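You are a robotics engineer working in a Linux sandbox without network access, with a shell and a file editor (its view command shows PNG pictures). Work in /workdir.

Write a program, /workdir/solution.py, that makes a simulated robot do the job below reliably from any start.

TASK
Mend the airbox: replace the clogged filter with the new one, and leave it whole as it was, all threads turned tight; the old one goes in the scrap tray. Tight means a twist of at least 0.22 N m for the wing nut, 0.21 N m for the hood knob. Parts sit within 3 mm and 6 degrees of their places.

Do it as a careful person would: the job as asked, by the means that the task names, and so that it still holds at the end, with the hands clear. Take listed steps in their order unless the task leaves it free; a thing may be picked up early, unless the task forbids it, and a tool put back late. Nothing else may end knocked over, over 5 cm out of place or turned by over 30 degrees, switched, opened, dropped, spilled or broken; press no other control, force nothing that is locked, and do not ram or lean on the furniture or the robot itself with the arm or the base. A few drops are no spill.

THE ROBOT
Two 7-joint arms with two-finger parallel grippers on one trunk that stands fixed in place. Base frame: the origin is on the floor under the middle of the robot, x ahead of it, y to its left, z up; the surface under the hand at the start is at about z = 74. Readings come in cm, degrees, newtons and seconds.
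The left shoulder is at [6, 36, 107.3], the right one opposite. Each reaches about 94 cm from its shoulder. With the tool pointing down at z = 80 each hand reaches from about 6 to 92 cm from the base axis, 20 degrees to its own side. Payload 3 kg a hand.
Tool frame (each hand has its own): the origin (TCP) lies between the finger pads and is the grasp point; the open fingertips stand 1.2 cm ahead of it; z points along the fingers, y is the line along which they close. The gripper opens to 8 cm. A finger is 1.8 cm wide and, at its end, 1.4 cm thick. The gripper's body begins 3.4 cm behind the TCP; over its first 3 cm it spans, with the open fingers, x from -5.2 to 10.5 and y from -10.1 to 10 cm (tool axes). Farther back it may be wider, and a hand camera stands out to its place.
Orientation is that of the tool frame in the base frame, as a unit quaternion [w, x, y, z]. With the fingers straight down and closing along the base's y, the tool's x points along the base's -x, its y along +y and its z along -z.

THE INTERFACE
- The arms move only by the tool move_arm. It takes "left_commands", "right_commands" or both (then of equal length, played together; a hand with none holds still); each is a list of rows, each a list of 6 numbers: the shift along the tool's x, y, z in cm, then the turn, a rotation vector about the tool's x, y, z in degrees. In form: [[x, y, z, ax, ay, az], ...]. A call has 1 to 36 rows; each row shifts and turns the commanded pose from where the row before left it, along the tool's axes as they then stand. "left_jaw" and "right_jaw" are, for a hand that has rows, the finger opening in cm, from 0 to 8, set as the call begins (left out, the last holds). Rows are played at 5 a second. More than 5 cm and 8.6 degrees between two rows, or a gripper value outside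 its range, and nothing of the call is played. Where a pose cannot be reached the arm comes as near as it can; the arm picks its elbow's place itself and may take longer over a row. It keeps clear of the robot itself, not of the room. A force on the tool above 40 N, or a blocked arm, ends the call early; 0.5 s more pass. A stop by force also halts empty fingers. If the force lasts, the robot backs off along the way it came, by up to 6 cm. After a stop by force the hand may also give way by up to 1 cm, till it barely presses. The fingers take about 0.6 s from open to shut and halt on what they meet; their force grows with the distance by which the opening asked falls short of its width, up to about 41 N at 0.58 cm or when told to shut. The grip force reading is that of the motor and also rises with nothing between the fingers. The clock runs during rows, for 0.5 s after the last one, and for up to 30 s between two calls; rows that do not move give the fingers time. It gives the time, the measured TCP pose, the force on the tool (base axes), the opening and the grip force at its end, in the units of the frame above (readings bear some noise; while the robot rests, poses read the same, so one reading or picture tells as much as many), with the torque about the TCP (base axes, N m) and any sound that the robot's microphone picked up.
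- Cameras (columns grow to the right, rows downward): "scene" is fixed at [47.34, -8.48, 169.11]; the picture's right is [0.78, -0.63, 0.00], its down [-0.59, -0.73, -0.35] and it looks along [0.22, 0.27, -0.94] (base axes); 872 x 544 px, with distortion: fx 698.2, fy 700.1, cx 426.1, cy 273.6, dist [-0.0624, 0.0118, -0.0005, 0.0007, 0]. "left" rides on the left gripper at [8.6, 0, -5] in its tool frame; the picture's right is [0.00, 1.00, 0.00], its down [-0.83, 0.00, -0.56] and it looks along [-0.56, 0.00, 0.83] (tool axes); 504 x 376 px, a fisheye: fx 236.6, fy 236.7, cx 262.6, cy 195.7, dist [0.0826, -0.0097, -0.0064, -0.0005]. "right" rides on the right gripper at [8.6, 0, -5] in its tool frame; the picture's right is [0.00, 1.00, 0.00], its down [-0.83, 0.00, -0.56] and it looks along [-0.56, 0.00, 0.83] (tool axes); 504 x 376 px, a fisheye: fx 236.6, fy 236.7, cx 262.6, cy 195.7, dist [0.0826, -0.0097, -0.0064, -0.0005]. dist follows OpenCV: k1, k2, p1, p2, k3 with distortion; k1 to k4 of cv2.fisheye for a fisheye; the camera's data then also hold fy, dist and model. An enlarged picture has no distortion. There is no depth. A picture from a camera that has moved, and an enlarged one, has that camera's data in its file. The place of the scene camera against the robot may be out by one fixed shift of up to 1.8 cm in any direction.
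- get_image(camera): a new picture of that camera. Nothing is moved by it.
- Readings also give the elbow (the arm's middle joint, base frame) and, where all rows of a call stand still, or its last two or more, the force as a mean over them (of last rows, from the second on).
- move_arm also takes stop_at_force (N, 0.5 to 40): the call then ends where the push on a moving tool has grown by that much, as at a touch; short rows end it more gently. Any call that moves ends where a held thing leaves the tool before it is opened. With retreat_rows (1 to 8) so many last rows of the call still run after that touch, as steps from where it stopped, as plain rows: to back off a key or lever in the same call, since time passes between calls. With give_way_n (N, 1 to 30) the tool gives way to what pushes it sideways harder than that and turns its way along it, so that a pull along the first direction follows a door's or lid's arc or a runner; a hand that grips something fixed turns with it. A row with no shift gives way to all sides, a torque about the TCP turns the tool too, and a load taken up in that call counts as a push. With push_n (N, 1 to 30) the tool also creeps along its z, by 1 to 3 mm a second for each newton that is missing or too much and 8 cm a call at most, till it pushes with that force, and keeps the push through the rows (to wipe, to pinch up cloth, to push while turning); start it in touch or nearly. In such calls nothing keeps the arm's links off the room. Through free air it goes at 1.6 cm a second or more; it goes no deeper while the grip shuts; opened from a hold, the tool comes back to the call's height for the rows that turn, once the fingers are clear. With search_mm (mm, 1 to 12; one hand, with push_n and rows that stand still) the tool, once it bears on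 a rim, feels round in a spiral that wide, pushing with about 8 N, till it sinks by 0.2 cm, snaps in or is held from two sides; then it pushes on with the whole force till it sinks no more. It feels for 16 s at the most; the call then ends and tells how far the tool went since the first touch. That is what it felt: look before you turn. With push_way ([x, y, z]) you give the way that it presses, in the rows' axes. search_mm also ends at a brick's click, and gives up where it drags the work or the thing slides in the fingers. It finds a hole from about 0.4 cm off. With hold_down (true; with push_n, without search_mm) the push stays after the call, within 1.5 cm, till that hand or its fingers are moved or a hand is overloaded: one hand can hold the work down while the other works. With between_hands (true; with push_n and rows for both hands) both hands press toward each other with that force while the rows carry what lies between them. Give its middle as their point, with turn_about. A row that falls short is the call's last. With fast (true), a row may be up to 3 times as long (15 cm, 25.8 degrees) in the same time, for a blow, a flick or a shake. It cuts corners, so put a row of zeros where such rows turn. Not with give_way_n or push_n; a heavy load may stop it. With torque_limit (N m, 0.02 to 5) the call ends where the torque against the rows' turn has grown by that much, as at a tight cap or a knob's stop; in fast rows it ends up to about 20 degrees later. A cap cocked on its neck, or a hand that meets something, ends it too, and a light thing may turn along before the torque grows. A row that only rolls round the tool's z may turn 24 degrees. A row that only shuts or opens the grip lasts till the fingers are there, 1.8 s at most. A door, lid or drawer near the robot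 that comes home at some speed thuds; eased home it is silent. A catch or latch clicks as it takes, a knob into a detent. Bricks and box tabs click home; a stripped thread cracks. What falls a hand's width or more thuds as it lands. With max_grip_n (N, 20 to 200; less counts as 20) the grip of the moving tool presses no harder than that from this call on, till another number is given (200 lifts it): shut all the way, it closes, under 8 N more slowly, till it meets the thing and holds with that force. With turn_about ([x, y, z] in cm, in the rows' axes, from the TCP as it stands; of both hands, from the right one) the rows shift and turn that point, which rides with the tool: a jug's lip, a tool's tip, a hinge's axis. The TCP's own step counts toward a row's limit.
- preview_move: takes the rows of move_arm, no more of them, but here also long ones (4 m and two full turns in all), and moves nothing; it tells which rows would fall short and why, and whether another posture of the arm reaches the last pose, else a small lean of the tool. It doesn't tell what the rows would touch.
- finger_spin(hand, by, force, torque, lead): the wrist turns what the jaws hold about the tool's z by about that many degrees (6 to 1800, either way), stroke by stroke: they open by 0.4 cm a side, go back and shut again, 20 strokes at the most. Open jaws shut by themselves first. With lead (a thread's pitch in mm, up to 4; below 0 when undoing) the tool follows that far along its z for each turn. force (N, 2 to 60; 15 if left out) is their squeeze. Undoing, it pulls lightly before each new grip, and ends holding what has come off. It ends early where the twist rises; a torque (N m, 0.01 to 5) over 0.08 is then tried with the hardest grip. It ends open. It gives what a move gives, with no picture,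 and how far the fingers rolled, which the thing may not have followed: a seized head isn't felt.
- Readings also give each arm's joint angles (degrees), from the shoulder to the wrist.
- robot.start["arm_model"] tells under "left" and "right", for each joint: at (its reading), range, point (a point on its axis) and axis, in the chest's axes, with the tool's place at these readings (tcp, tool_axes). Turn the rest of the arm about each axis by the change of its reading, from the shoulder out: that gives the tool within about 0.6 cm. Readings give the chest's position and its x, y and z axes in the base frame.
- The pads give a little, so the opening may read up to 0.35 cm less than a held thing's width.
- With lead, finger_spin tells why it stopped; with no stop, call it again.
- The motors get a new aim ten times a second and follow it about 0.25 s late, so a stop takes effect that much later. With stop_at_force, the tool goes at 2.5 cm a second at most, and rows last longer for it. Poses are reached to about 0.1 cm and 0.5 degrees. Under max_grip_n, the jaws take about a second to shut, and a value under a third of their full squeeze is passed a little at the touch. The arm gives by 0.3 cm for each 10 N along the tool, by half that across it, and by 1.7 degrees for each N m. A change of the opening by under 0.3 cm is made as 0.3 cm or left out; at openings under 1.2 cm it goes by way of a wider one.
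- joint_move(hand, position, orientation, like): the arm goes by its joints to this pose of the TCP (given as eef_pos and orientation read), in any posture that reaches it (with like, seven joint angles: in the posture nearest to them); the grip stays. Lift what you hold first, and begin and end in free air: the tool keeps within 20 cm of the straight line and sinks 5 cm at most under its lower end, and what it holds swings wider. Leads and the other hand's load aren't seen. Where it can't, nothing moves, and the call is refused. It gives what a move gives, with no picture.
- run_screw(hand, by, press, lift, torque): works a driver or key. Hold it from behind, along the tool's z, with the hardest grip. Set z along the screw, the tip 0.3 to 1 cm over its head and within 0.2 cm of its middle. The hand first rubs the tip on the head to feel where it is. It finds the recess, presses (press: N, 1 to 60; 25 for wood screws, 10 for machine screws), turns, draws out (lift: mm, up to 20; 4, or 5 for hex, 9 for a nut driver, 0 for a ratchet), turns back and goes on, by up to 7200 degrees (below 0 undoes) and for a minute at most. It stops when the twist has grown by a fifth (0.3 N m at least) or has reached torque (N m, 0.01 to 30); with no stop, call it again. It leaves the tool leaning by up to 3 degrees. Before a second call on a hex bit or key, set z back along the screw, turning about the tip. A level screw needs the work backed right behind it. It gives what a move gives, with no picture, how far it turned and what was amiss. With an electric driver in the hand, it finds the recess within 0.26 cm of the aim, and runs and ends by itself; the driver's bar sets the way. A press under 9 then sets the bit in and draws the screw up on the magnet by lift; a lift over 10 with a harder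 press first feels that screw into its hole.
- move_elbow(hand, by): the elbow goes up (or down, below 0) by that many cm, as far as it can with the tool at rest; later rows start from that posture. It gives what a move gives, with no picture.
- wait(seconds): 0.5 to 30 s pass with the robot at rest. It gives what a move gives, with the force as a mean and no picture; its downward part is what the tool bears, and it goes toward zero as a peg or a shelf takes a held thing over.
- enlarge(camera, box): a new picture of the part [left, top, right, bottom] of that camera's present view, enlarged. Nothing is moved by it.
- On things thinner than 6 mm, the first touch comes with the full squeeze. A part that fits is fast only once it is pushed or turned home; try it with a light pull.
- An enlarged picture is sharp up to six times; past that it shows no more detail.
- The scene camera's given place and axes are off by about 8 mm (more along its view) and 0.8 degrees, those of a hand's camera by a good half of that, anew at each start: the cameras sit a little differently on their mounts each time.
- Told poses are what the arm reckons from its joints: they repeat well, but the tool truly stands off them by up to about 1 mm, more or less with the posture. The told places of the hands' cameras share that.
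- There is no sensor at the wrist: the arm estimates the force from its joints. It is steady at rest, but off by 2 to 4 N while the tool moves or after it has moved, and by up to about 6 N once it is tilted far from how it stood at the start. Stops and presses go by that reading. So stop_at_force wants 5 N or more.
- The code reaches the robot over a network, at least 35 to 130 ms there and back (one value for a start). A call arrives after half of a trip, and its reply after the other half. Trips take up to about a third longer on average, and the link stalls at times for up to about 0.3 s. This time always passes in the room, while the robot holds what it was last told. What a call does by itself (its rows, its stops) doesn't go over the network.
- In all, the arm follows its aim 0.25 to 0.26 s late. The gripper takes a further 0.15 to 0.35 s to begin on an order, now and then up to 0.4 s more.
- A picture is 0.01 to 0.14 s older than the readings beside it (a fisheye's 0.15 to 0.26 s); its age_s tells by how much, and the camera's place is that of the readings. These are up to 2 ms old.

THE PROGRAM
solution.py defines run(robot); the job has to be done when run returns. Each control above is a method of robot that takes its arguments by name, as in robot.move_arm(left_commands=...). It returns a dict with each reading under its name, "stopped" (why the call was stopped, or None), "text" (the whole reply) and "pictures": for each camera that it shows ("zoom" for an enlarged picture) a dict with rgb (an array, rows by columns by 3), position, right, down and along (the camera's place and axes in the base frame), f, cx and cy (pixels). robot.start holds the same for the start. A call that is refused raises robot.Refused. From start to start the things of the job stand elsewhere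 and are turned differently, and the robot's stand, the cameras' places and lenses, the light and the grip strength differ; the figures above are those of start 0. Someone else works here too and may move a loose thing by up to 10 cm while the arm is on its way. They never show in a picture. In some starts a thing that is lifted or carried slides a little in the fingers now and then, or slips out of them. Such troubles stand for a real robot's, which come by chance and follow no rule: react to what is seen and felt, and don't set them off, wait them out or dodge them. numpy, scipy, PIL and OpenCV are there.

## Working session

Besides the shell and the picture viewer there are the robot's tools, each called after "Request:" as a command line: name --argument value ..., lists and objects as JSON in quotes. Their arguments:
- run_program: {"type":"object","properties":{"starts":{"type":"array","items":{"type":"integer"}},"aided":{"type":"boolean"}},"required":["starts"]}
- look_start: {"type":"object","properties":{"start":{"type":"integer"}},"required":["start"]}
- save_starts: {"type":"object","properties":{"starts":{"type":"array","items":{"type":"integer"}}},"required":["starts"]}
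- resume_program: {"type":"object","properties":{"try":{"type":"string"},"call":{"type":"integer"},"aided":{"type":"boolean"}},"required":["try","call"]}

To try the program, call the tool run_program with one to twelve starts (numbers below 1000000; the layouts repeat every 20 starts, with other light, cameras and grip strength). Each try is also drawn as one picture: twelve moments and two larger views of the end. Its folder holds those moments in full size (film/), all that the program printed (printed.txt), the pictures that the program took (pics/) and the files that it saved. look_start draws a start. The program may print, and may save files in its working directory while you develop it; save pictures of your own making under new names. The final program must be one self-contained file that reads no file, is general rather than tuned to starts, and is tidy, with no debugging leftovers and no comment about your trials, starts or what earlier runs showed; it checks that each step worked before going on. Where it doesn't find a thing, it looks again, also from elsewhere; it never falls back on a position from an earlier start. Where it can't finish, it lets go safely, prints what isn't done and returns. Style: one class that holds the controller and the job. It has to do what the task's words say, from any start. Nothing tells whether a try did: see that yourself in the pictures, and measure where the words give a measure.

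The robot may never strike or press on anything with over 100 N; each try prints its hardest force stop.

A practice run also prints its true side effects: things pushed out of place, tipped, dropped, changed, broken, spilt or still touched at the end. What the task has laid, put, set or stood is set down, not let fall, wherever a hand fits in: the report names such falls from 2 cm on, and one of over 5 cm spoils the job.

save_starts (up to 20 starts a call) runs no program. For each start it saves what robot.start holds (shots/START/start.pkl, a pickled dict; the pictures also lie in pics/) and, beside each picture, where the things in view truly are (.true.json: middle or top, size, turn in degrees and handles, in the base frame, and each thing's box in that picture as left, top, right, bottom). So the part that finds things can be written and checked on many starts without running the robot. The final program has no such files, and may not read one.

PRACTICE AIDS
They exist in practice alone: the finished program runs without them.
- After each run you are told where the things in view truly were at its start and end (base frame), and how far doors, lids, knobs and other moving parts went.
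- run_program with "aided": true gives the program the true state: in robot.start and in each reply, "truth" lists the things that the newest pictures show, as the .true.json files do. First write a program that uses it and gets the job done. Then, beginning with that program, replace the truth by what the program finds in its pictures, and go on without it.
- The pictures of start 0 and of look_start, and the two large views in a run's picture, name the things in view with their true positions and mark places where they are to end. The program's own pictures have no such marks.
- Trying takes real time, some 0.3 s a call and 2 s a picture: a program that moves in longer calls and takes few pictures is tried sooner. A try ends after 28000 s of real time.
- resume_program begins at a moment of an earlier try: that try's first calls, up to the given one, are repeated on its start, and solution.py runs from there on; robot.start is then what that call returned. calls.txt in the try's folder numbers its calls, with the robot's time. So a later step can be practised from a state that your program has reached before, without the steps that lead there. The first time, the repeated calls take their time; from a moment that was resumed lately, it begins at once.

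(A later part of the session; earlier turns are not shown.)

```bash
cd /workdir; cat src/a_geometry.py; cat src/b_vision.py
```

```text
"""Replace the clogged filter of an airbox.

Each thing is a small polygon model whose outline is fitted to enlarged pictures of the hand cameras. Every step
begins by looking where its part is, and is repeated until the part is seen where it belongs.

Lengths are in cm and angles in degrees. A pose is a 4 x 4 matrix; the origin of a thing is the middle of its foot.
An aim is (x, y, z, yaw, lean, roll) of a tool: with all angles zero it points down with its camera toward the
robot, and a lean above zero raises the camera. InterruptedError ends one attempt at a step, RuntimeError the job.
"""
import functools
import itertools
from types import SimpleNamespace

import cv2
import numpy as np
from numpy.linalg import inv, norm
from scipy.optimize import least_squares
from scipy.spatial import ConvexHull
from scipy.spatial.transform import Rotation


# Poses

def frame(position=(0, 0, 0), yaw=0, pitch=0, roll=0):
    pose = np.eye(4)
    pose[:3, :3] = Rotation.from_euler('ZYX', [yaw, pitch, roll], degrees=True).as_matrix()
    pose[:3, 3] = position
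    return pose


def nudge(change):
    """The pose for a shift and a rotation vector."""
    pose = np.eye(4)
    pose[:3, :3] = Rotation.from_rotvec(change[3:], degrees=True).as_matrix()
    pose[:3, 3] = change[:3]
    return pose


def offset(start, end):
    """The shift and rotation vector from one pose to another, in the axes of the first."""
    step = inv(start) @ end
    return np.r_[step[:3, 3], Rotation.from_matrix(step[:3, :3]).as_rotvec(degrees=True)]


def changed(pose, pivot, change):
    """A pose, shifted and turned in the axes of a pivot."""
    return pivot @ nudge(change) @ inv(pivot) @ pose


def apply(pose, points):
    return points @ pose[:3, :3].T + pose[:3, 3]


def wrap(angle, period=360):
    return (angle + period / 2) % period - period / 2


def yaw_of(pose):
    return np.degrees(np.arctan2(pose[1, 0], pose[0, 0]))


def tilt_of(pose):
    return np.degrees(np.arccos(np.clip(pose[2, 2], -1, 1)))


def tool_pose(aim):
    return frame(aim[:3], *aim[3:]) @ frame(pitch=180)


def aim_of(pose, near_yaw):
    x, y, z = pose[2, :3]
    return np.r_[pose[:3, 3], near_yaw + wrap(yaw_of(pose) + 180 - near_yaw),
                 np.degrees([np.arctan2(x, np.hypot(y, z)), np.arctan2(y, -z)])]


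def at_height(aim, height):
    return np.r_[aim[:2], height, aim[3:]]


def drawn_back(aim, distance):
    return np.r_[aim[:3] - distance * tool_pose(aim)[:3, 2], aim[3:]]


# Shapes, each made of lofts: closed stacks of rings with equally many corners

def oval(half, profile, steps=12, wide=0):
    """Rings of arcs whose centres lie at x = +-half and y = +-wide, one for each (radius, z)."""
    turn = np.linspace(-np.pi / 2, np.pi / 2, steps + 1)
    side = np.repeat([1, -1], steps + 1)
    cos, sin = side * np.tile(np.cos(turn), 2), side * np.tile(np.sin(turn), 2)
    return np.array([np.c_[(r > 0) * half * side + r * cos, (r > 0) * wide * np.sign(sin) + r * sin, z + 0 * cos]
                     for r, z in profile])


def star(lobe, count, profile):
    """Rings that repeat the (angle, radius) corners of one lobe, one for each (scale, z)."""
    turn = np.radians([angle + 360 * k / count for k in range(count) for angle, _ in lobe])
    ring = np.c_[np.cos(turn), np.sin(turn)] * np.array([[radius] for _, radius in lobe] * count)
    return np.array([np.c_[scale * ring, np.full(len(ring), z)] for scale, z in profile])


def slab(corners, half):
    """A polygon of (y, z) corners, drawn out to x = +-half."""
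    corners = np.array(corners, float)
    middle = corners.mean(0)
    return np.array([np.insert(middle + scale * (corners - middle), 0, x, axis=1)
                     for scale, x in ((0, half), (1, half), (1, -half), (0, -half))])


def make_shape(*lofts):
    """Faces, edges (each with the normals on its two sides) and surface points of some lofts."""
    quads, normals, areas, edges, sides = [], [], [], [], []
    for ring in lofts:
        beside, above = np.roll(ring, -1, 1), np.roll(ring, -1, 0)
        quad = np.stack([ring, beside, np.roll(beside, -1, 0), above], 2)
        normal = np.cross(quad[:, :, 2] - quad[:, :, 0], quad[:, :, 3] - quad[:, :, 1])
        if np.sum(normal * ring) < 0:
            quad, normal = quad[:, :, ::-1], -normal
        area = norm(normal, axis=2)
        real = area > 1e-7
        normal = normal / np.maximum(area, 1e-9)[..., None]
        filled = np.where(real[..., None], normal, np.roll(normal, -1, 1))
        quads.append(quad[real])
        normals.append(normal[real])
        areas.append(area[real])
        edges += [np.stack([ring, end], 2).reshape(-1, 2, 3) for end in (beside, above)]
        sides += [np.stack([n, np.roll(n, 1, axis)], 2).reshape(-1, 2, 3) for axis, n in enumerate((normal, filled))]
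    quads, normals, areas, edges, sides = map(np.concatenate, (quads, normals, areas, edges, sides))
    bend = (sides[:, 0] * sides[:, 1]).sum(1)
    keep = (norm(sides, axis=2).min(1) > 0.5) & (norm(edges[:, 1] - edges[:, 0], axis=1) > 1e-6) & (bend < 0.9999)
    points = np.vstack([edges[keep, 0] * (1 - k) + edges[keep, 1] * k for k in np.linspace(0, 1, 15)])
    hull = points[ConvexHull(points).vertices]
    centre = np.average(quads.mean(1), axis=0, weights=areas)
    return SimpleNamespace(quads=quads, normals=normals, edges=edges[keep], sides=sides[keep], sharp=bend[keep] < 0.8,
                           points=points[np.unique(np.round(points / 0.25), axis=0, return_index=True)[1]],
                           hull=hull, centre=centre, radius=norm(hull - centre, axis=1).max())


def resting_poses(shape):
    """The ways in which a shape can lie on the plane z = 0, with its centre over the origin; upright first."""
    hull, poses = ConvexHull(shape.hull), []
    for corners, plane in zip(shape.hull[hull.simplices], hull.equations):
        down, height = plane[:3], -plane[:3] @ shape.centre - plane[3]
        shares = np.linalg.lstsq(corners.T - shape.centre[:, None], down, rcond=None)[0]
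        pose = np.eye(4)
        pose[:3, :3] = Rotation.align_vectors([0, 0, -1], down)[0].as_matrix()
        pose[:3, 3] = [0, 0, height] - pose[:3, :3] @ shape.centre
        if shares.min() > -1e-6:
            poses.append((height, pose))
    distinct = []
    for _, pose in sorted(poses, key=lambda entry: entry[0]):
        if all(abs(tilt_of(pose) - tilt_of(other)) > 15 for other in distinct):
            distinct.append(pose)
    return sorted(distinct, key=tilt_of)


def lowest(shape, pose):
    return apply(pose, shape.hull)[:, 2].min()


def highest(shape, pose):
    return apply(pose, shape.hull)[:, 2].max()


WING = slab([(0.6, 0.02), (1.666, 0.72), (1.666, 1.38), (1.035, 1.38), (0.6, 0.62)], 0.183)
NUT = make_shape(oval(0, [(0.745, 0), (0.745, 0.76), (0.43, 0.76), (0.43, 0)]), WING, WING * [-1, -1, 1])
KNOB = make_shape(star([(-7.5, 1.6), (7.5, 1.6), (22, 1.35), (30, 1.33), (38, 1.35)], 6,
                       [(0, 0.58), (1, 0.58), (1, 1.58), (0.877, 1.79), (0, 1.79)]),
                  oval(0, [(0.87, 0), (0.87, 0.59), (0.25, 0.59), (0.25, 0)]))
HOOD = make_shape(np.r_[oval(2.01, [(2.91, 0), (2.76, 7.7), (2.51, 7.9)]), oval(0, [(0.37, 7.9), (0.37, 7.52)]),
                        oval(2.01, [(2.55, 7.52), (2.7, 0)])])
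PLATE = make_shape(np.r_[oval(1.9, [(1.0, 0), (1.0, 0.48), (2.08, 0.48), (2.08, 0.67)]),
                         oval(0.99, [(0.99, 0.67), (0.99, 1.6)]), oval(0, [(0.46, 1.6), (0.46, 0)])])
FILTER = make_shape(oval(1.9, [(2.19, 0), (2.19, 0.35), (2.16, 0.35), (2.16, 4.25), (2.19, 4.25), (2.19, 4.6),
                               (1.11, 4.6), (1.11, 0)]))
BASE = make_shape(oval(2.0, [(0, 3.97), (3.3, 3.97), (3.3, 4.65), (3.11, 4.65), (3.0, 4.2), (0, 4.2)]),
                  oval(1.93, [(1.0, 4.2), (0.98, 4.5), (0.77, 4.5), (0.77, 4.2)]),
                  oval(0, [(0, 4.2), (0.38, 4.2), (0.38, 10.79), (0.235, 10.79), (0.235, 13), (0, 13)], 8))
NEST = make_shape(oval(4.1, [(0, 0), (0.1, 0), (0.1, 1), (0, 1)], 2, 3.4),
                  oval(1, [(0, 1), (2, 1), (2, 3.9), (0, 3.9)]))
TRAY = make_shape(oval(6.03, [(0, 0), (0.89, 0), (0.95, 2.73), (0.72, 2.73), (0.56, 0.4), (0, 0.4)], 9, 4.52))
FINGER = make_shape(slab([(0, 1.2), (1.4, 1.2), (1.6, -0.9), (3.2, -3.4), (1.4, -3.4), (0, -0.9)], 0.9))


@functools.lru_cache(64)
def hand_boxes(opening):
    """Middles and half sizes of boxes round the fingers, palm, camera and wrist, in the tool's axes."""
    side = opening / 2 + 0.7
    boxes = np.array([[(0, side, -1.1), (0.9, 0.7, 2.3)], [(0, -side, -1.1), (0.9, 0.7, 2.3)],
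                      [(0, 0, -4.2), (2.3, 10.2, 0.8)], [(0, 0, -7.5), (3.2, 10.2, 2.5)],
                      [(6.8, 0, -6.4), (3.8, 2.2, 2.5)], [(0, 0, -16.4), (5.2, 5.2, 10)]])
    return boxes[:, 0], boxes[:, 1]


@functools.lru_cache(64)
def hand_points(opening, count=2):
    """A grid of points in each of the hand's boxes; by default, their corners."""
    middles, halves = hand_boxes(opening)
    grid = np.array(list(itertools.product(np.linspace(-1, 1, count), repeat=3)))
    return (middles + halves * grid[:, None]).reshape(-1, 3)


def hand_gaps(tool, opening, points):
    """How far each of the hand's boxes stays from the nearest of some points."""
    middles, halves = hand_boxes(opening)
    local = tool[:3, :3].T @ (points - tool[:3, 3]).T
    return (np.abs(local - middles[..., None]) - halves[..., None]).max(1).min(1)


# Pictures. A body is a (shape, pose) pair; a shot is a picture with its camera's pose and its edges.

def camera_pose(picture):
    left, _, right = np.linalg.svd(np.array([picture['right'], picture['down'], picture['along']]).T)
    pose = frame(picture['position'])
    pose[:3, :3] = left @ right
    return pose


def project(picture, camera, points):
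    local = (points - camera[:3, 3]) @ camera[:3, :3]
    if picture.get('model') == 'fisheye':
        across = np.hypot(local[..., 0], local[..., 1]) + 1e-9
        angle = np.arctan2(across, local[..., 2])
        scale = angle * np.polyval([*picture['dist'][::-1], 1], angle ** 2) / across
    else:
        scale = 1 / np.maximum(local[..., 2], 1e-3)
    focal = [picture['f'], picture.get('fy', picture['f'])]
    return local[..., :2] * scale[..., None] * focal + [picture['cx'], picture['cy']]


def point_seen(picture, pixel, height):
    """Where the ray through a pixel of a whole picture meets a level plane."""
    lens = np.array([[picture['f'], 0, picture['cx']], [0, picture['fy'], picture['cy']], [0, 0, 1]])
    undistort = cv2.fisheye.undistortPoints if picture['model'] == 'fisheye' else cv2.undistortPoints
    camera = camera_pose(picture)
    ray = camera[:3, :3] @ np.r_[undistort(np.array([[pixel]], float), lens, np.array(picture['dist'])).ravel(), 1]
    return camera[:3, 3] + ray * (height - camera[2, 3]) / ray[2]


def red_patches(picture):
    """The middles of the red patches in a picture, first those most surrounded by the green of the board."""
    red, green, blue = np.log(cv2.GaussianBlur(picture['rgb'].astype(np.float32), (0, 0), 1.5) + 12).transpose(2, 0, 1)
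    count, labels, stats, middles = cv2.connectedComponentsWithStats(np.uint8((red - green > 0.5)
                                                                              & (blue - green > -0.3)))
    ranked = []
    for label in range(1, count):
        if stats[label, cv2.CC_STAT_AREA] >= 150:
            ring = (cv2.dilate(np.uint8(labels == label), np.ones((41, 41))) > 0) & (labels != label)
            ranked.append((np.mean((red - green)[ring] < -0.04), label))
    return [middles[label] for _, label in sorted(ranked, reverse=True)]


def tints_at(picture, camera, grid):
    """Brightness, redness and blueness at a grid of points, on scales at which shade matters little."""
    pixels = project(picture, camera, grid).astype(np.float32)
    rgb = cv2.remap(picture['rgb'], pixels, None, cv2.INTER_LINEAR, borderMode=cv2.BORDER_REPLICATE)
    red, green, blue = np.log(rgb + 20.0).transpose(2, 0, 1)
    return np.dstack([(red + green + blue) / 3, 4 * (red - green), 4 * (blue - green)])


def tinted_spots(picture, camera, grid, levels, bodies, thing):
    """Places of a grid that look more like a thing than like their level of the floor; level 0 is the board."""
    free = np.uint8(picture['rgb'].max(2) > 3)
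    for shape, pose in bodies:
        corners = np.clip(project(picture, camera, apply(pose, shape.hull)), -2000, 2000)
        cv2.fillConvexPoly(free, cv2.convexHull(corners.astype(np.int32)), 0)
    pixels = project(picture, camera, grid).astype(np.float32)
    seen = cv2.remap(cv2.erode(free, np.ones((5, 5))), pixels, None, cv2.INTER_NEAREST) > 0
    if not np.any(seen & (levels == 0)):
        return []
    tints, odd = cv2.GaussianBlur(tints_at(picture, camera, grid), (0, 0), 0.7), np.zeros(seen.shape)
    for level in np.unique(levels[seen]):
        area = seen & (levels == level)
        odd[area] = norm(tints[area] - np.median(tints[area], axis=0), axis=1)
    unlike = norm(tints - np.median(tints[seen & (levels == 0)], axis=0) - thing.tint, axis=2)
    like, size = np.maximum(odd - unlike, 0) / (odd + unlike + 0.2), thing.shape.radius / norm(grid[0, 1] - grid[0, 0])
    answer, spots = cv2.GaussianBlur(like, (0, 0), 0.4 * size) - cv2.GaussianBlur(like, (0, 0), 1.2 * size), []
    while len(spots) < 4 and answer.max() > 0.02:
        row, column = np.unravel_index(answer.argmax(), answer.shape)
        spots.append(grid[row, column])
        cv2.circle(answer, (int(column), int(row)), int(1.3 * size), 0, -1)
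    return spots


def best_tinted(shots, thing, poses, count, board_grid):
    """Those of many poses at which the shots show the tints most like a thing's."""
    inner = 0.85 * thing.shape.points[::len(thing.shape.points) // 40] + 0.15 * thing.shape.centre
    points, unlike = np.array([apply(pose, inner) for pose in poses]), 0
    for shot in shots:
        board = np.median(tints_at(shot.picture, shot.camera, board_grid), axis=(0, 1))
        unlike += norm(tints_at(shot.picture, shot.camera, points) - board - thing.tint, axis=2).mean(1)
    return [poses[index] for index in np.argsort(unlike)[:count]]


def make_shot(picture, camera, screens):
    """Screens are bodies that hide things in this picture alone."""
    image = cv2.GaussianBlur(np.log(picture['rgb'].astype(np.float32) + 25), (0, 0), 1.1)
    grey = image.mean(2, keepdims=True)
    image = np.dstack([grey, 1.5 * (image - grey)])
    dx, dy = cv2.Sobel(image, -1, 1, 0) / 8, cv2.Sobel(image, -1, 0, 1) / 8
    xx, xy, yy = (dx * dx).sum(2), (dx * dy).sum(2), (dy * dy).sum(2)
    angle, strength = np.arctan2(2 * xy, xx - yy) / 2, 1e4 * np.sqrt(np.hypot(2 * xy, xx - yy))
    lines = cv2.Canny(np.int16(strength * np.cos(angle)), np.int16(strength * np.sin(angle)), 70, 140, L2gradient=True)
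    distances = [cv2.distanceTransform(np.uint8((lines == 0) | (np.cos(2 * angle - k * np.pi / 6) < 0.8)),
                                       cv2.DIST_L2, 3) for k in range(12)]
    return SimpleNamespace(picture=picture, camera=camera, screens=screens, tensor=np.dstack([xx, xy, yy]),
                           distances=np.array(distances), size=np.array(xx.shape[::-1]))


def hidden(eye, points, bodies):
    """Which of the points lie behind a face of one of the bodies."""
    covered = np.zeros(len(points), bool)
    for shape, pose in bodies:
        start = apply(inv(pose), eye)
        rays, quads = apply(inv(pose), points) - start, shape.quads - start
        depth = (quads[:, 0] * shape.normals).sum(1)
        front = depth < 0
        walls = np.cross(np.roll(quads[front], -1, 1), quads[front]).reshape(-1, 3)
        through = ((rays @ walls.T).reshape(len(rays), front.sum(), 4) > -1e-9).all(2)
        rays = rays * (1 - 0.06 / norm(rays, axis=1, keepdims=True))
        covered |= (through & (rays @ shape.normals[front].T < depth[front])).any(1)
    return covered


def outline(shot, shape, pose, others, gap):
    """Points, `gap` pixels apart, on the edges of a shape that a shot should show; rims count more than creases."""
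    eye = shot.camera[:3, 3]
    front = ((apply(inv(pose), eye) - shape.edges[:, :1]) * shape.sides).sum(2) > 0
    rim = front[:, 0] != front[:, 1]
    shown = rim | front.all(1) & shape.sharp
    edges, rim = apply(pose, shape.edges[shown]), rim[shown]
    run = np.diff(project(shot.picture, shot.camera, edges), axis=1)[:, 0]
    lengths = np.minimum(norm(run, axis=1), 800) + 1e-9
    along = np.arange(gap / 2, lengths.sum(), gap)
    index = np.searchsorted(np.cumsum(lengths), along)
    share = ((np.cumsum(lengths)[index] - along) / lengths[index])[:, None]
    points = edges[index, 0] * share + edges[index, 1] * (1 - share)
    pixels = project(shot.picture, shot.camera, points)
    normals = run[index, ::-1] * [1, -1] / (norm(run[index], axis=1, keepdims=True) + 1e-9)
    seen = (pixels > 3).all(1) & (pixels < shot.size - 4).all(1)
    seen[seen] = ~hidden(eye, points[seen], [(shape, pose), *others, *shot.screens])
    return SimpleNamespace(points=points[seen], pixels=pixels[seen], normals=normals[seen],
                           weights=np.where(rim[index][seen], 1, 0.4),
                           grain=max(1, shot.picture['f'] / norm(apply(pose, shape.centre) - eye) / 50))


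def best_change(shots, shape, guess, pivot, others, changes):
    """Of many changes of a pose, the one that brings its outline nearest to like edges, and how near (0 to 1)."""
    turns = Rotation.from_rotvec(changes[:, 3:], degrees=True).as_matrix()
    merit = np.zeros(len(changes))
    for shot in shots:
        line = outline(shot, shape, changed(guess, pivot, changes[0]), others, 10)
        if len(line.points) < 6:
            continue
        points = apply(inv(pivot @ nudge(changes[0])), line.points) @ turns.transpose(0, 2, 1) + changes[:, None, :3]
        pixels = project(shot.picture, inv(pivot) @ shot.camera, points)
        blur = 2 + 0.12 * np.median(norm(pixels - pixels[0], axis=2))
        columns, rows = np.clip(np.round(pixels).astype(int), 0, shot.size - 1).transpose(2, 0, 1)
        way = np.round(np.arctan2(line.normals[:, 1], line.normals[:, 0]) * 12 / np.pi).astype(int) % 12
        merit += 1 / (1 + (shot.distances[way, rows, columns] / blur) ** 2) @ line.weights / line.weights.sum()
    return merit.max() / len(shots), changes[merit.argmax()]


def edge_misses(shot, line, blur):
    """How far the picture's edge lies from each outline point, the weight of that, and how well all match."""
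    if np.sum(line.weights == 1) < 6:
        return np.zeros(len(line.points)), np.zeros(len(line.points)), 0
    blur = blur * line.grain
    steps = np.arange(-int(3 * blur) - 2, int(3 * blur) + 3)
    probes = np.float32(line.pixels[:, None] + steps[:, None] * line.normals[:, None])
    xx, xy, yy = cv2.remap(shot.tensor, probes, None, cv2.INTER_LINEAR).transpose(2, 0, 1)
    nx, ny = line.normals.T[..., None]
    across = xx * nx * nx + 2 * xy * nx * ny + yy * ny * ny
    strength = np.sqrt(np.maximum(across - 4 * (xx + yy - across), 0))
    before, middle, after = strength[:, :-2], strength[:, 1:-1], strength[:, 2:]
    place = steps[1:-1] + np.clip((after - before) / np.maximum(4 * middle - 2 * before - 2 * after, 1e-9), -0.5, 0.5)
    pull = (middle > before) * (middle >= after) * middle ** 2 / (middle ** 2 + 0.012 ** 2)
    pull = pull * np.exp(-0.5 * (place / blur) ** 2)
    total = pull.sum(1)
    return ((pull * place).sum(1) / (total + 1e-9), line.weights * total / (total + 0.25) / (12 * blur ** 2),
            pull.max(1)[line.weights == 1].mean())


def edge_slopes(shot, line, pivot):
    """How each outline point moves across its edge as the shape shifts and turns in the axes of a pivot."""
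    moved = [project(shot.picture, shot.camera, apply(changed(np.eye(4), pivot, 1e-3 * unit), line.points))
             for unit in np.eye(6)]
    return 1e3 * ((np.array(moved) - line.pixels) * line.normals).sum(2).T


def polish(shots, shape, guess, pivot, others, spread, change):
    """Least squares fit of an outline, from a change that is nearly right; gives the match (0 to 1) and the pose."""
    for blur in (5, 3.5, 2.5, 2, 1.5, 1.5):
        stiffness, matches = np.diag(1 / np.square(spread)), []
        push = -stiffness @ change
        for shot in shots:
            line = outline(shot, shape, changed(guess, pivot, change), others, 6)
            slopes = edge_slopes(shot, line, frame(change[:3] @ pivot[:3, :3].T) @ pivot)
            misses, weights, match = edge_misses(shot, line, blur)
            stiffness += slopes.T @ (slopes * weights[:, None])
            push += slopes.T @ (misses * weights)
            matches.append(match)
        change = change + np.linalg.solve(stiffness, push)
    return np.mean(matches), changed(guess, pivot, change)


def fit(shots, shape, guesses, spread, others, pivot=None):
    """The best match of a shape near any of the guessed poses, and its pose.

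    Spread is the likely error of a guess as shift and turn: in the base's axes about the shape's centre, or in
    those of a given pivot.
    """
    chance, span = np.random.default_rng(0), 2.5 * np.array(spread)
    trials = [SimpleNamespace(guess=guess, pivot=frame(apply(guess, shape.centre)) if pivot is None else pivot,
                              change=np.zeros(6)) for guess in guesses]
    for scale, count, keep in ((1, 2000, 4), (0.3, 600, 2), (0.1, 400, 1)):
        for trial in trials:
            steps = np.r_[np.zeros((1, 6)), scale * span * chance.uniform(-1, 1, (count, 6))]
            trial.merit, trial.change = best_change(shots, shape, trial.guess, trial.pivot, others,
                                                    np.clip(trial.change + steps, -span, span))
        trials = sorted(trials, key=lambda trial: -trial.merit)[:keep * max(3, len(guesses) // 30)]
    return max((polish(shots, shape, trial.guess, trial.pivot, others, spread, trial.change) for trial in trials),
               key=lambda result: result[0])


def best_of(sightings, enough):
    """The best (match, pose) up to the first that matches well enough; a later one has to be clearly better."""
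    best = 0, None
    for match, pose in sightings:
        if match > best[0] + 0.03:
            best = match, pose
        if best[0] > enough:
            break
    return best


def hood_screens(pose):
    """What hides parts of the hood on the closed airbox."""
    return [(KNOB, pose @ frame((0, 0, 7.9))), (BASE, pose @ frame((0, 0, -4.2)))]


def calibrate(shots, guess, height_spread):
    """How a camera sits off its told place, and the hood's pose, from shots of the closed airbox from all sides."""
    spread = np.array([0.4, 0.4, 0.4, 0.45, 0.45, 0.45, 2, 2, height_spread, 0.3, 0.3, 5])
    pivot = frame(apply(guess, HOOD.centre))
    seen = [fit([shot], HOOD, [guess], (1, 1, 0.7, 0.5, 0.5, 2), []) for shot in shots]

    def misses(change):
        points = apply(changed(guess, pivot, change[6:]), HOOD.hull[::2])
        return np.concatenate([change / spread] + [
            (project(shot.picture, shot.camera @ nudge(change[:6]), points)
             - project(shot.picture, shot.camera, apply(pose, HOOD.hull[::2]))).ravel() * match / 6
            for shot, (match, pose) in zip(shots, seen)])

    change = least_squares(misses, np.zeros(12), loss='soft_l1').x
    for blur in (4, 3, 2, 1.5, 1.5):
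        stiffness, matches, pose = np.diag(1 / spread ** 2), [], changed(guess, pivot, change[6:])
        push = -stiffness @ change
        for told in shots:
            shot = SimpleNamespace(**{**vars(told), 'camera': told.camera @ nudge(change[:6])})
            line = outline(shot, HOOD, pose, hood_screens(pose), 6)
            slopes = np.c_[-edge_slopes(shot, line, shot.camera), edge_slopes(shot, line, pivot)]
            errors, weights, match = edge_misses(shot, line, blur)
            stiffness += slopes.T @ (slopes * weights[:, None])
            push += slopes.T @ (errors * weights)
            matches.append(match)
        change = change + np.linalg.solve(stiffness, push)
    return np.mean(matches), nudge(change[:6]), changed(guess, pivot, change[6:])
```

```bash
cd /workdir; sed -n 1,480p src/c_job.py
```

```text
# The job

BOARD_TOP = 75.4            # about; the true height is felt
STUD_TIP = 13.0             # above the board
PAPER_TINT = (0.42, 0.54, 0.03)
PARKED_JOINTS = [0, -30, 0, 150, 0, 60, 0]
MEETING_JOINTS = [25, -15, 0, 145, 95, 55, -45]
SHOULDER = np.array([6, 36, 107.3])
UPPER_ARM, FOREARM, WRIST_RADIUS = 32.7, 39.3, 7.5
YAW_WINDOW = 122            # the wrist turns this far to either side of its middle
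GOOD_MATCH, SURE_MATCH, CLEAR_MATCH = 0.42, 0.64, 0.78
TIGHT = 0.55                # N m as read, which is up to 0.2 off
TOUCH = 6                   # N
EMPTY = 0.15                # opening of fingers that have shut on nothing
ATTEMPTS = 16


def make_thing(name, shape, tint=None, seat=0, period=180, width=0, opening=0, grip=0, lean=0, ahead=0,
               thread_top=None, pitch=0, pinches=()):
    """Its tint is given against the board's. Seat and thread_top are heights of its foot on the airbox. It looks the
    same after a turn by period.

    It is usually held across its y, `grip` above its foot and `ahead` toward the camera, with the tool at that lean.
    Pinches are for a part that lies awkwardly: each is a pose whose y runs from finger to finger, and a width.
    """
    rests = resting_poses(shape) if seat else [np.eye(4)]
    return SimpleNamespace(pose=None, last_seen=None, fallen=False, **locals())


def make_grasp(kind, pose, width, opening, effort=0, slack=0):
    """Kind is 'usual', 'pinch' or 'rough' (the part may turn as the fingers close). Pose is in the part's axes.

    Slack is how much nearer to other things than planned the hand may come.
    """
    return SimpleNamespace(**locals())


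class AirboxJob:
    def __init__(self, robot):
        self.robot = robot
        self.readings = robot.start
        self.right, self.left = self.hands = [self.make_hand('right', 1), self.make_hand('left', -1)]
        self.board = frame((0, 0, BOARD_TOP))
        self.leaflet = np.zeros((0, 3))
        self.base_seen_by = None
        self.blocked_spots = []
        self.failed_tools = []
        self.chance = np.random.default_rng(0)
        self.base = make_thing('airbox base', BASE)
        self.nest = make_thing('nest', NEST)
        self.tray = make_thing('scrap tray', TRAY, (-0.2, -0.65, 0.95))
        self.knob = make_thing(
            'hood knob', KNOB, (-0.57, 0.5, 0.15), seat=12.1, period=60, width=2.93, opening=5, grip=1.45,
            thread_top=12.6, pitch=0.08, pinches=[(frame((0, 0, 1.08)), 2.93), (frame((0, 0, 1.08), 30), 3.17)])
        self.hood = make_thing(
            'hood', HOOD, (-0.3, 2.8, -0.1), seat=4.2, width=5.77, opening=8, grip=5.8,
            pinches=[(frame((x, 0, z)), 5.77) for x in (-1.6, 0, 1.6) for z in (1.6, 6.3)]
            + [(frame((4.65, 0, -0.3), turn), 0.55) for turn in (-90, 90)])
        self.nut = make_thing(
            'wing nut', NUT, (-0.28, 0.8, -1.2), seat=10.0, width=3.28, opening=5, grip=1.42, thread_top=10.55,
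            pitch=0.09, pinches=[(frame((0, 0, 1.05)), 3.28), (frame((0, 0, 0.45), 90), 1.4)])
        self.plate = make_thing(
            'retaining plate', PLATE, (0.1, 0.5, 0), seat=8.4, width=1.9, opening=3.2, grip=2.05,
            pinches=[(frame((0, 0, 1.15)), 1.9), (frame((0, 0, 1.15), 90), 3.96)]
            + [(frame((x, 0, 0.57)), 4.16) for x in (-1.4, 1.4)])
        self.old, self.new = (make_thing(
            name, FILTER, tint, seat=4.2, width=4.34, opening=6.5, grip=3.7, lean=-25, ahead=1.2,
            pinches=[(frame((x, 0, 3.2)), 4.34) for x in (-1.8, 0, 1.8)]
            + [(frame((2.4, y, 2.3), roll=roll), 4.6) for y in (-1.1, 1.1) for roll in (-90, 90)])
            for name, tint in (('old filter', (-0.8, 0.92, -0.17)), ('new filter', (-0.15, 2.3, -1.8))))
        self.things = [self.base, self.nest, self.tray, self.knob, self.hood, self.nut, self.plate, self.old, self.new]

    def run(self):
        steps = [('find the airbox', self.survey),
                 ('find the scrap tray', self.find, self.tray),
                 ('find the new filter', self.find, self.new),
                 *[(f'take off the {part.name}', self.set_aside, part)
                   for part in (self.knob, self.hood, self.nut, self.plate)],
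                 ('put the old filter in the tray', self.scrap),
                 *[(f'fit the {part.name}', self.mount, part) for part in (self.new, self.plate, self.nut)],
                 ('tighten the wing nut', self.tighten, self.nut),
                 *[(f'fit the {part.name}', self.mount, part) for part in (self.hood, self.knob)],
                 ('tighten the hood knob', self.tighten, self.knob),
                 ('check that the old filter is still in the tray', self.scrap)]
        try:
            while steps:
                self.persist(*steps[0])
                steps.pop(0)
            print('Done: the airbox has its new filter and is closed tight; the old filter is in the tray.')
        except (RuntimeError, self.robot.Refused) as trouble:
            print(f'Stopped: {trouble}. Not done:', ', '.join(step[0] for step in steps))
        self.withdraw()

    def persist(self, words, step, *arguments):
        """Repeat a step until it reports that it sees its work done."""
        for _ in range(ATTEMPTS):
            try:
                for hand in self.hands:
                    if hand.stuck:
                        self.park(hand)
                if step(*arguments):
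                    return
            except InterruptedError as trouble:
                print(f'Trying again to {words}: {trouble}.')
        raise RuntimeError(f'could not {words}')

    def withdraw(self):
        """Set down what is still held and take both hands clear."""
        for hand in self.hands:
            for action in (self.set_down, self.park):
                try:
                    action(hand)
                except (InterruptedError, RuntimeError, self.robot.Refused) as trouble:
                    print(f'The {hand.name} hand could not withdraw: {trouble}.')

    # Steps

    def survey(self):
        """Find the airbox, and learn from it how the hand cameras sit and how high the board is."""
        guess = self.sight_hood()
        hands = sorted(self.hands, key=lambda hand: -norm(hand.shoulder - guess[:3, 3]))
        orbits = [self.orbit(hand, guess) for hand in hands]
        match, _, pose = calibrate(orbits[-1], guess, 1)
        if match < GOOD_MATCH:
            raise InterruptedError('the hood was not seen clearly')
        pose = frame([*pose[:2, 3], self.feel_hood_top(hands[-1], pose) - 7.9], yaw_of(pose))
        for hand, shots in zip(hands, orbits):
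            match, error, seen = calibrate(shots, pose, 0.02)
            if match < GOOD_MATCH:
                raise InterruptedError(f'the {hand.name} camera did not show the hood clearly')
            hand.camera_error = hand.camera_error @ error
        self.board = frame(seen[:3, 3] - [0, 0, self.hood.seat], wrap(yaw_of(seen) + 90, 180))
        self.base.pose = self.nest.pose = self.board @ frame(yaw=90)
        for part in (self.old, self.plate, self.nut, self.hood, self.knob):
            part.pose = self.base.pose @ frame((0, 0, part.seat))
        self.leaflet = self.sight_leaflet(hands[-1])
        return True

    def set_aside(self, part):
        return self.bring(part, self.free_places, self.stands_aside)

    def scrap(self):
        if not self.loaded():
            self.find(self.tray)
        return self.bring(self.old, self.tray_places, self.lies_in_tray)

    def mount(self, part):
        return self.bring(part, self.seat_places, self.sits_on_airbox)

    def tighten(self, part):
        if not self.mount(part):
            return False
        hand = self.nearest_hand(self.base.pose[:3, 3])
        room = self.height(part) - part.seat
        felt_tight = self.screw_down(hand, part, 360 * room / part.pitch + 900)
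        self.find(part)
        return felt_tight and self.sits_on_airbox(part) and self.height(part) < part.seat + 0.17

    def bring(self, part, places, arrived):
        """Look whether a part has arrived; if it has not, or has only fallen there, take it to one of the places."""
        if not self.loaded():
            self.find(part)
            if arrived(part) and not (part.fallen and self.plan(part, places(part))):
                return True
            if not (self.take(part, places) or self.take_obstacle(part, lambda: self.plan(part, places(part)))
                    or self.push_out(part) or self.take_obstacle(part, lambda: self.best_push(part))):
                raise InterruptedError(f'no hand can take the {part.name} as it lies')
        hand = self.loaded()
        if hand:
            self.deliver(hand, places if hand.load is part else self.free_places)
        return False

    def take(self, part, places):
        """Take up a part, or else loosen it on its thread; tells whether a hand could get at it."""
        option = self.plan(part, places(part))
        if not option:
            return False
        hand, grasp = option
        if places == self.seat_places and grasp.kind == 'usual' and self.base_seen_by is not hand:
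            self.locate_base(hand, self.views(hand, self.base, self.base.pose))
        if not part.thread_top or not self.on_stud(part):
            self.pick(hand, part, grasp)
        elif self.height(part) < part.thread_top - 0.25:
            self.loosen(hand, part)
        else:
            self.take_off_thread(hand, part)
        if hand.load:
            self.lift(hand)
        return True

    def take_obstacle(self, part, way):
        """Take up a loose part without which there would be a way to move another; tells whether there is one."""
        for other in self.standing(part):
            if other.seat and not self.over_airbox(other.pose):
                pose, other.pose = other.pose, None
                helps, other.pose = way(), pose
                if helps and self.find(other) and self.take(other, self.free_places):
                    self.blocked_spots.append(pose[:3, 3])
                    return True
        return False

    def deliver(self, hand, places):
        """Take the held part to one of the places or, failing that, a step nearer to them."""
        part = hand.load
        if self.best_place(hand, part, hand.grasp, places(part) + self.free_places(part))[1] is None:
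            hand = self.hand_over(hand)
        goal = self.best_place(hand, part, hand.grasp, places(part))[1]
        if goal is None:
            goal = self.best_place(hand, part, hand.grasp, self.stopovers(part, places(part)))[1]
        if goal is None or not (self.seat if self.over_airbox(goal) else self.put)(hand, goal):
            self.set_down(hand)

    # Where things are and where they may go. A place is an (effort, pose) pair.

    def loaded(self):
        return next((hand for hand in self.hands if hand.load), None)

    def standing(self, *apart):
        """The things whose places are known, apart from some and from those in the hands."""
        apart = [*apart, self.right.load, self.left.load]
        return [thing for thing in self.things if thing.pose is not None and not any(thing is other for other in apart)]

    def bodies_near(self, thing, place):
        held = [(hand.load.shape, self.held(hand)) for hand in self.hands if hand.load and hand.load is not thing]
        return [body for body in held + [(other.shape, other.pose) for other in self.standing(thing)]
                if norm(body[1][:2, 3] - place[:2]) < 16]

    def height(self, part):
        return part.pose[2, 3] - self.board[2, 3]

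    def over_airbox(self, pose):
        return norm(pose[:2, 3] - self.base.pose[:2, 3]) < 4.5 and pose[2, 3] > self.board[2, 3] + 3

    def on_stud(self, part):
        return (norm(offset(self.base.pose, part.pose)[:2]) < 0.4 and tilt_of(part.pose) < 20
                and part.seat - 0.4 < self.height(part) < STUD_TIP - 0.15)

    def sits_on_airbox(self, part):
        if part.thread_top:
            return self.on_stud(part) and self.height(part) < part.thread_top + 0.25 and tilt_of(part.pose) < 8
        return (norm(offset(self.base.pose, part.pose)[:2]) < 0.27 and abs(self.height(part) - part.seat) < 0.2
                and abs(wrap(yaw_of(part.pose) - yaw_of(self.base.pose), 180)) < 5 and tilt_of(part.pose) < 3)

    def floor(self, points):
        """The height of the table, the board or the tray's floor under some points."""
        x, y, _ = np.moveaxis(apply(inv(self.board), points), -1, 0)
        over_board = (np.abs(x + 4.5) < 15) & (np.abs(y) < 32)
        return self.board[2, 3] + np.where(over_board, 0.4 * self.over_tray(points), -1.4)

    def over_tray(self, points):
        return self.tray.pose is not None and (np.abs(apply(inv(self.tray.pose), points)[..., :2]) < [6.7, 5.2]).all(-1)

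    def over_floor(self, points):
        """How far the lowest of some points is above what lies under it."""
        return np.min(points[:, 2] - self.floor(points))

    def sunk(self, part, pose):
        """How deep a part at this pose would reach into what it rests on."""
        if norm(offset(self.base.pose, pose)[:2]) < 0.6:
            return self.board[2, 3] + part.seat - pose[2, 3]
        if self.over_airbox(pose):
            x, y, z = apply(inv(self.base.pose) @ pose, part.shape.points).T
            return np.max(self.hood.seat - z[(np.abs(x) < 3.4) & (np.abs(y) < 2.9)], initial=0)
        return -self.over_floor(apply(pose, part.shape.hull))

    def stands_aside(self, part):
        return (tilt_of(part.pose) < 5 and self.height(part) < 0.3 and not self.over_tray(part.pose[:3, 3])
                and norm(offset(self.base.pose, part.pose)[:2]) > 5 + 0.6 * part.shape.radius)

    def lies_in_tray(self, part):
        points = apply(part.pose, part.shape.hull)
        return self.over_tray(points).all() and self.over_floor(points) < 0.4

    def seat_places(self, part):
        """On the stud, and best turned as the part was found there."""
        if part.thread_top:
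            return [(0, self.base.pose @ frame((0, 0, part.thread_top), turn)) for turn in range(0, 360, 30)]
        return [(effort, self.base.pose @ frame((0, 0, part.seat), turn))
                for effort, turn in ((0, 0), (6 * (part is not self.new), 180))]

    def tray_places(self, part):
        places = [(0, self.tray.pose @ frame((0, 0, 0.4), turn)) for turn in range(0, 360, 30)]
        return places + (self.lying(part, part.pose, places) if tilt_of(part.pose) > 60 else [])

    def free_places(self, part):
        """Upright on the board, near the airbox but with room round them for a hand: the best in each area."""
        others = self.standing(part, self.nest)

        def crowding(spot):
            if any(norm(spot - taken) < 9 for taken in [self.board[:3, 3], *self.blocked_spots[-3:]]):
                return np.inf
            total = 0.1 * norm(spot - self.base.pose[:3, 3])
            for other in others:
                big = [thing.shape is HOOD or thing.shape is FILTER for thing in (part, other)]
                wanted = 19 if self.hood is part or self.hood is other else 14 if any(big) else 8.5
                distance = norm(spot[:2] - other.pose[:2, 3])
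                if other is self.base or self.over_airbox(other.pose):
                    wanted = (17 if big[0] else 11) * (other is self.base)
                elif distance < 0.9 * (part.shape.radius + other.shape.radius):
                    return np.inf
                elif other is self.tray:
                    wanted = 8 + 1.3 * part.shape.radius
                total += max(0, wanted - distance)
            return total

        spots = [min((apply(self.board, np.array([x, y, 0])) for y in area), key=crowding)
                 for x in (-11.5, -6, 0) for area in np.arange(-25, 26, 2.5).reshape(7, 3)]
        return [(0.4 * effort, frame(spot, turn)) for spot, effort in zip(spots, map(crowding, spots))
                for turn in range(0, 360, 30) if effort < np.inf]

    def stopovers(self, part, places):
        """Free places, with the effort added of going on from there to one of some others; none if all are hemmed in."""
        ways = [(grasp.effort + self.best_place(hand, part, grasp, places)[0], hand, grasp)
                for hand in self.hands for grasp in self.usual_grasps(part)]
        ways = [way for way in ways if way[0] < np.inf]
        return [(effort + min(40, *(last + self.effort(hand, part, grasp, pose) for last, hand, grasp in ways)), pose)
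                for effort, pose in self.free_places(part) if ways]

    def lying(self, part, pose, places):
        """The same places, for a part that lies as it does at this pose."""
        lying = frame(-np.r_[apply(pose, part.shape.centre)[:2], lowest(part.shape, pose)]) @ pose
        return [(effort, place @ lying) for effort, place in places]

    # Choosing hands and grasps

    def nearest_hand(self, place):
        return min(self.hands, key=lambda hand: norm(hand.shoulder - place))

    def other(self, hand):
        return self.left if hand is self.right else self.right

    def middle_yaw(self, hand, place):
        x, y = place[:2] - hand.shoulder[:2]
        return np.degrees(np.arctan2(y, x)) + 45 * hand.side

    def aim_for(self, hand, tool):
        return aim_of(tool, self.middle_yaw(hand, tool[:3, 3]))

    def wrist(self, hand, tool):
        """The middle of the wrist, which stands off the tool's axis toward the shoulder."""
        toward = apply(inv(tool), hand.shoulder)[:2]
        return apply(tool, np.r_[8.8 * toward / norm(toward), -20.7])

    def stretch(self, hand, tool):
        """How much nearer the tool would have to be for the arm to reach it."""
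        return norm(self.wrist(hand, tool) - hand.shoulder) - 71.3

    def wrist_bend(self, hand, tool):
        """The angle from the forearm in toward the tool; the wrist turns over where this comes near zero."""
        arm = self.wrist(hand, tool) - hand.shoulder
        length, level = norm(arm), norm(arm[:2])
        elbow = np.arccos(np.clip((length ** 2 + FOREARM ** 2 - UPPER_ARM ** 2) / (2 * length * FOREARM), -1, 1))
        outward = np.arctan2(tool[:2, 2] @ arm[:2] / level, -tool[2, 2])
        return 78 + np.degrees(np.arctan2(arm[2], level) - elbow - outward)

    def effort(self, hand, part, grasp, pose):
        """How awkward it is for a hand to hold a part that is at this pose; infinite where it cannot."""
        tool = pose @ grasp.pose
        if tool[2, 2] > 0.2 or self.over_floor(apply(tool, hand_points(grasp.opening))) < 0.05 - grasp.slack:
            return np.inf
        aim = self.aim_for(hand, tool)
        if (abs(aim[3] - self.middle_yaw(hand, aim)) > YAW_WINDOW + 5 * min(grasp.slack, 1)
                or norm(aim[:2] - self.parking(self.other(hand))[:2]) < 28):
            return np.inf
        way = [tool, tool_pose(drawn_back(aim, 5)), tool_pose(at_height(aim, self.clear_height(tool, part, pose)))]
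        stretch = max(self.stretch(hand, point) for point in way)
        if stretch > min(grasp.slack, 0.3):
            return np.inf
        gap = min(self.room(hand, part, grasp, pose, point) for point in way[:2])
        if gap < 0.25 - grasp.slack:
            return np.inf
        failures = sum(norm(tool[:3, 3] - other[:3, 3]) < 1 and np.abs(tool[:3, :3].T @ other[:3, :3]).trace() > 2.92
                       for other in self.failed_tools)
        return (2 * max(0, 2 - gap) + 0.2 * max(0, stretch + 8) + 0.15 * max(0, 10 - self.wrist_bend(hand, tool))
                + 0.01 * abs(aim[3]) + 0.02 * (abs(aim[4]) + abs(aim[5])) + 8 * failures)

    def room(self, hand, part, grasp, pose, tool):
        """How far hand and wrist stay from all round a part. On the airbox, a usual grasp need only miss the stud."""
        things = self.standing(part)
        if grasp.kind == 'usual' and self.over_airbox(pose):
            gaps = hand_gaps(tool, grasp.opening, apply(self.base.pose, np.array([[0, 0, STUD_TIP]])))
            if gaps[:2].min() < 0.4 or gaps[2:].min() < 0:
                return -0.5
            things = [thing for thing in things if thing is not self.base and not self.over_airbox(thing.pose)]
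        points = np.vstack([self.leaflet] + [apply(thing.pose, thing.shape.points) for thing in things])
        wrist = self.wrist(hand, tool)
        return min(hand_gaps(tool, grasp.opening, points).min(), norm(points - wrist, axis=1).min() - WRIST_RADIUS,
                   wrist[2] - self.board[2, 3] - WRIST_RADIUS)

    def grasps(self, part, pose):
        """The usual grasps of a part, and those by its pinches when it is at this pose."""
        grasps = self.usual_grasps(part)
        for turn, (pinch, width) in itertools.product(range(0, 360, part.period), part.pinches):
            grasps += self.leaning_grasps('pinch', part, pose, pose @ frame(yaw=turn) @ pinch, width)
        return grasps

    def usual_grasps(self, part):
        return [make_grasp('usual', frame(yaw=turn) @ tool_pose([-part.ahead, 0, part.grip, 0, part.lean + lean, 0]),
                           part.width, part.opening, 3 * (lean != 0))
                for turn in range(0, 360, part.period) for lean in (0, 25, -15)]

    def rough_grasps(self, part):
        """Grasps across the middle of a part, whichever way it lies."""
        for turn in range(0, 360, 15):
            pinch = frame(apply(part.pose, part.shape.centre), turn)
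            width = round(2 * np.abs(apply(inv(pinch) @ part.pose, part.shape.hull)[:, 1]).max(), 1)
            if width < 6.5:
                yield from self.leaning_grasps('rough', part, part.pose, pinch, width)

    def leaning_grasps(self, kind, part, pose, pinch, width):
        """The grasps at a pinch that lies about level in which only the pads touch the part."""
        yaw, slope = np.degrees(np.arctan2(-pinch[0, 1], pinch[1, 1])), abs(pinch[2, 1])
        for lean, rise in itertools.product(range(-30, 51, 10), (0, 0.35, 0.7, 0.95)):
            if slope < 0.45 and rise * np.sin(np.radians(abs(lean))) < 0.62:
                tool = inv(pose) @ tool_pose([*pinch[:2, 3], pinch[2, 3] + rise, yaw, lean, 0])
                gaps = hand_gaps(tool, width, part.shape.points)
                if gaps[:2].min() > -0.12 - 0.5 * slope and gaps[2:].min() > 0.3:
                    yield make_grasp(kind, tool, width, min(width + 1.8, 8), 10 + 2 * rise + 8 * slope)

    def easiest(self, options, added):
        """The least effort and its option, of (effort, option) pairs to which a function adds more effort."""
        best = np.inf, None
        for effort, option in sorted(options, key=lambda pair: pair[0]):
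            if effort < best[0]:
                best = min(best, (effort + added(option), option), key=lambda pair: pair[0])
        return best

    def best_place(self, hand, part, grasp, places):
        """The easiest of some places, with the hand's effort added."""
        return self.easiest([place for place in places if grasp.kind == 'usual' or not self.over_airbox(place[1])],
                            lambda pose: self.effort(hand, part, grasp, pose))

    def second_grasps(self, part):
        """The grasps in which a part can be stood upright."""
        return [grasp for grasp in self.grasps(part, np.eye(4))
                if apply(grasp.pose, hand_points(grasp.opening))[:, 2].min() > 0.1]

    def best_second(self, first, seconds):
        """(effort, grasp) of the second grasp with which the other hand best takes a part over from the first."""
        def added(second):
            gap = min(hand_gaps(inv(b.pose) @ a.pose, a.opening, hand_points(b.opening, 6)).min()
                      for a, b in ((first, second), (second, first)))
            return np.inf if gap < 0.3 else 3 * max(0, 1.5 - gap) + 3 * (1 + second.pose[2, 2])

        facing = [(first.pose[:3, 2] @ second.pose[:3, 2], second) for second in seconds if first.kind != 'rough']
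        return self.easiest([(second.effort + 8 * (1 + cos), second) for cos, second in facing if cos < -0.3], added)

    def plan(self, part, places):
        """The hand and grasp that take a part to one of the places, unless the part or all places are hemmed in.

        At need they first stand it on a free place, pass it to the other hand, or lay it where there is more room.
        """
        def takes(grasps):
            return [(grasp.effort + self.effort(hand, part, grasp, part.pose), (hand, grasp))
                    for grasp in grasps for hand in self.hands]

        def to(goals):
            return lambda option: self.best_place(option[0], part, option[1], goals)[0]

        firm = takes(self.grasps(part, part.pose))
        direct = self.easiest(firm, to(places))[1]
        stopovers = [] if direct else self.stopovers(part, places)
        if not stopovers:
            return direct
        seconds, lying = self.second_grasps(part), self.lying(part, part.pose, self.free_places(part))
        return (self.easiest(firm, to(stopovers))[1]
                or self.easiest(firm, lambda option: self.best_second(option[1], seconds)[0])[1]
                or self.easiest(firm + takes(self.rough_grasps(part)), to(lying))[1])

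    def pushes(self, part):
        """(effort, (hand, aim, stroke)) for pushing a part with shut fingers, without crowding it any further."""
        centre, radius = apply(part.pose, part.shape.centre), part.shape.radius
        others = np.vstack([apply(thing.pose, thing.shape.points) for thing in self.standing(part)])
        height = max(self.floor(centre) + 1.7, highest(part.shape, part.pose) - 2.4)
        for way in range(0, 360, 30):
            track = frame([*centre[:2], height], way)
            path = apply(track, np.outer(range(8), [1, 0, 0]))
            room = norm(others[:, :2] - path[:, None, :2], axis=2).min(1)
            x, y, _ = apply(inv(self.board), path[-1])
```

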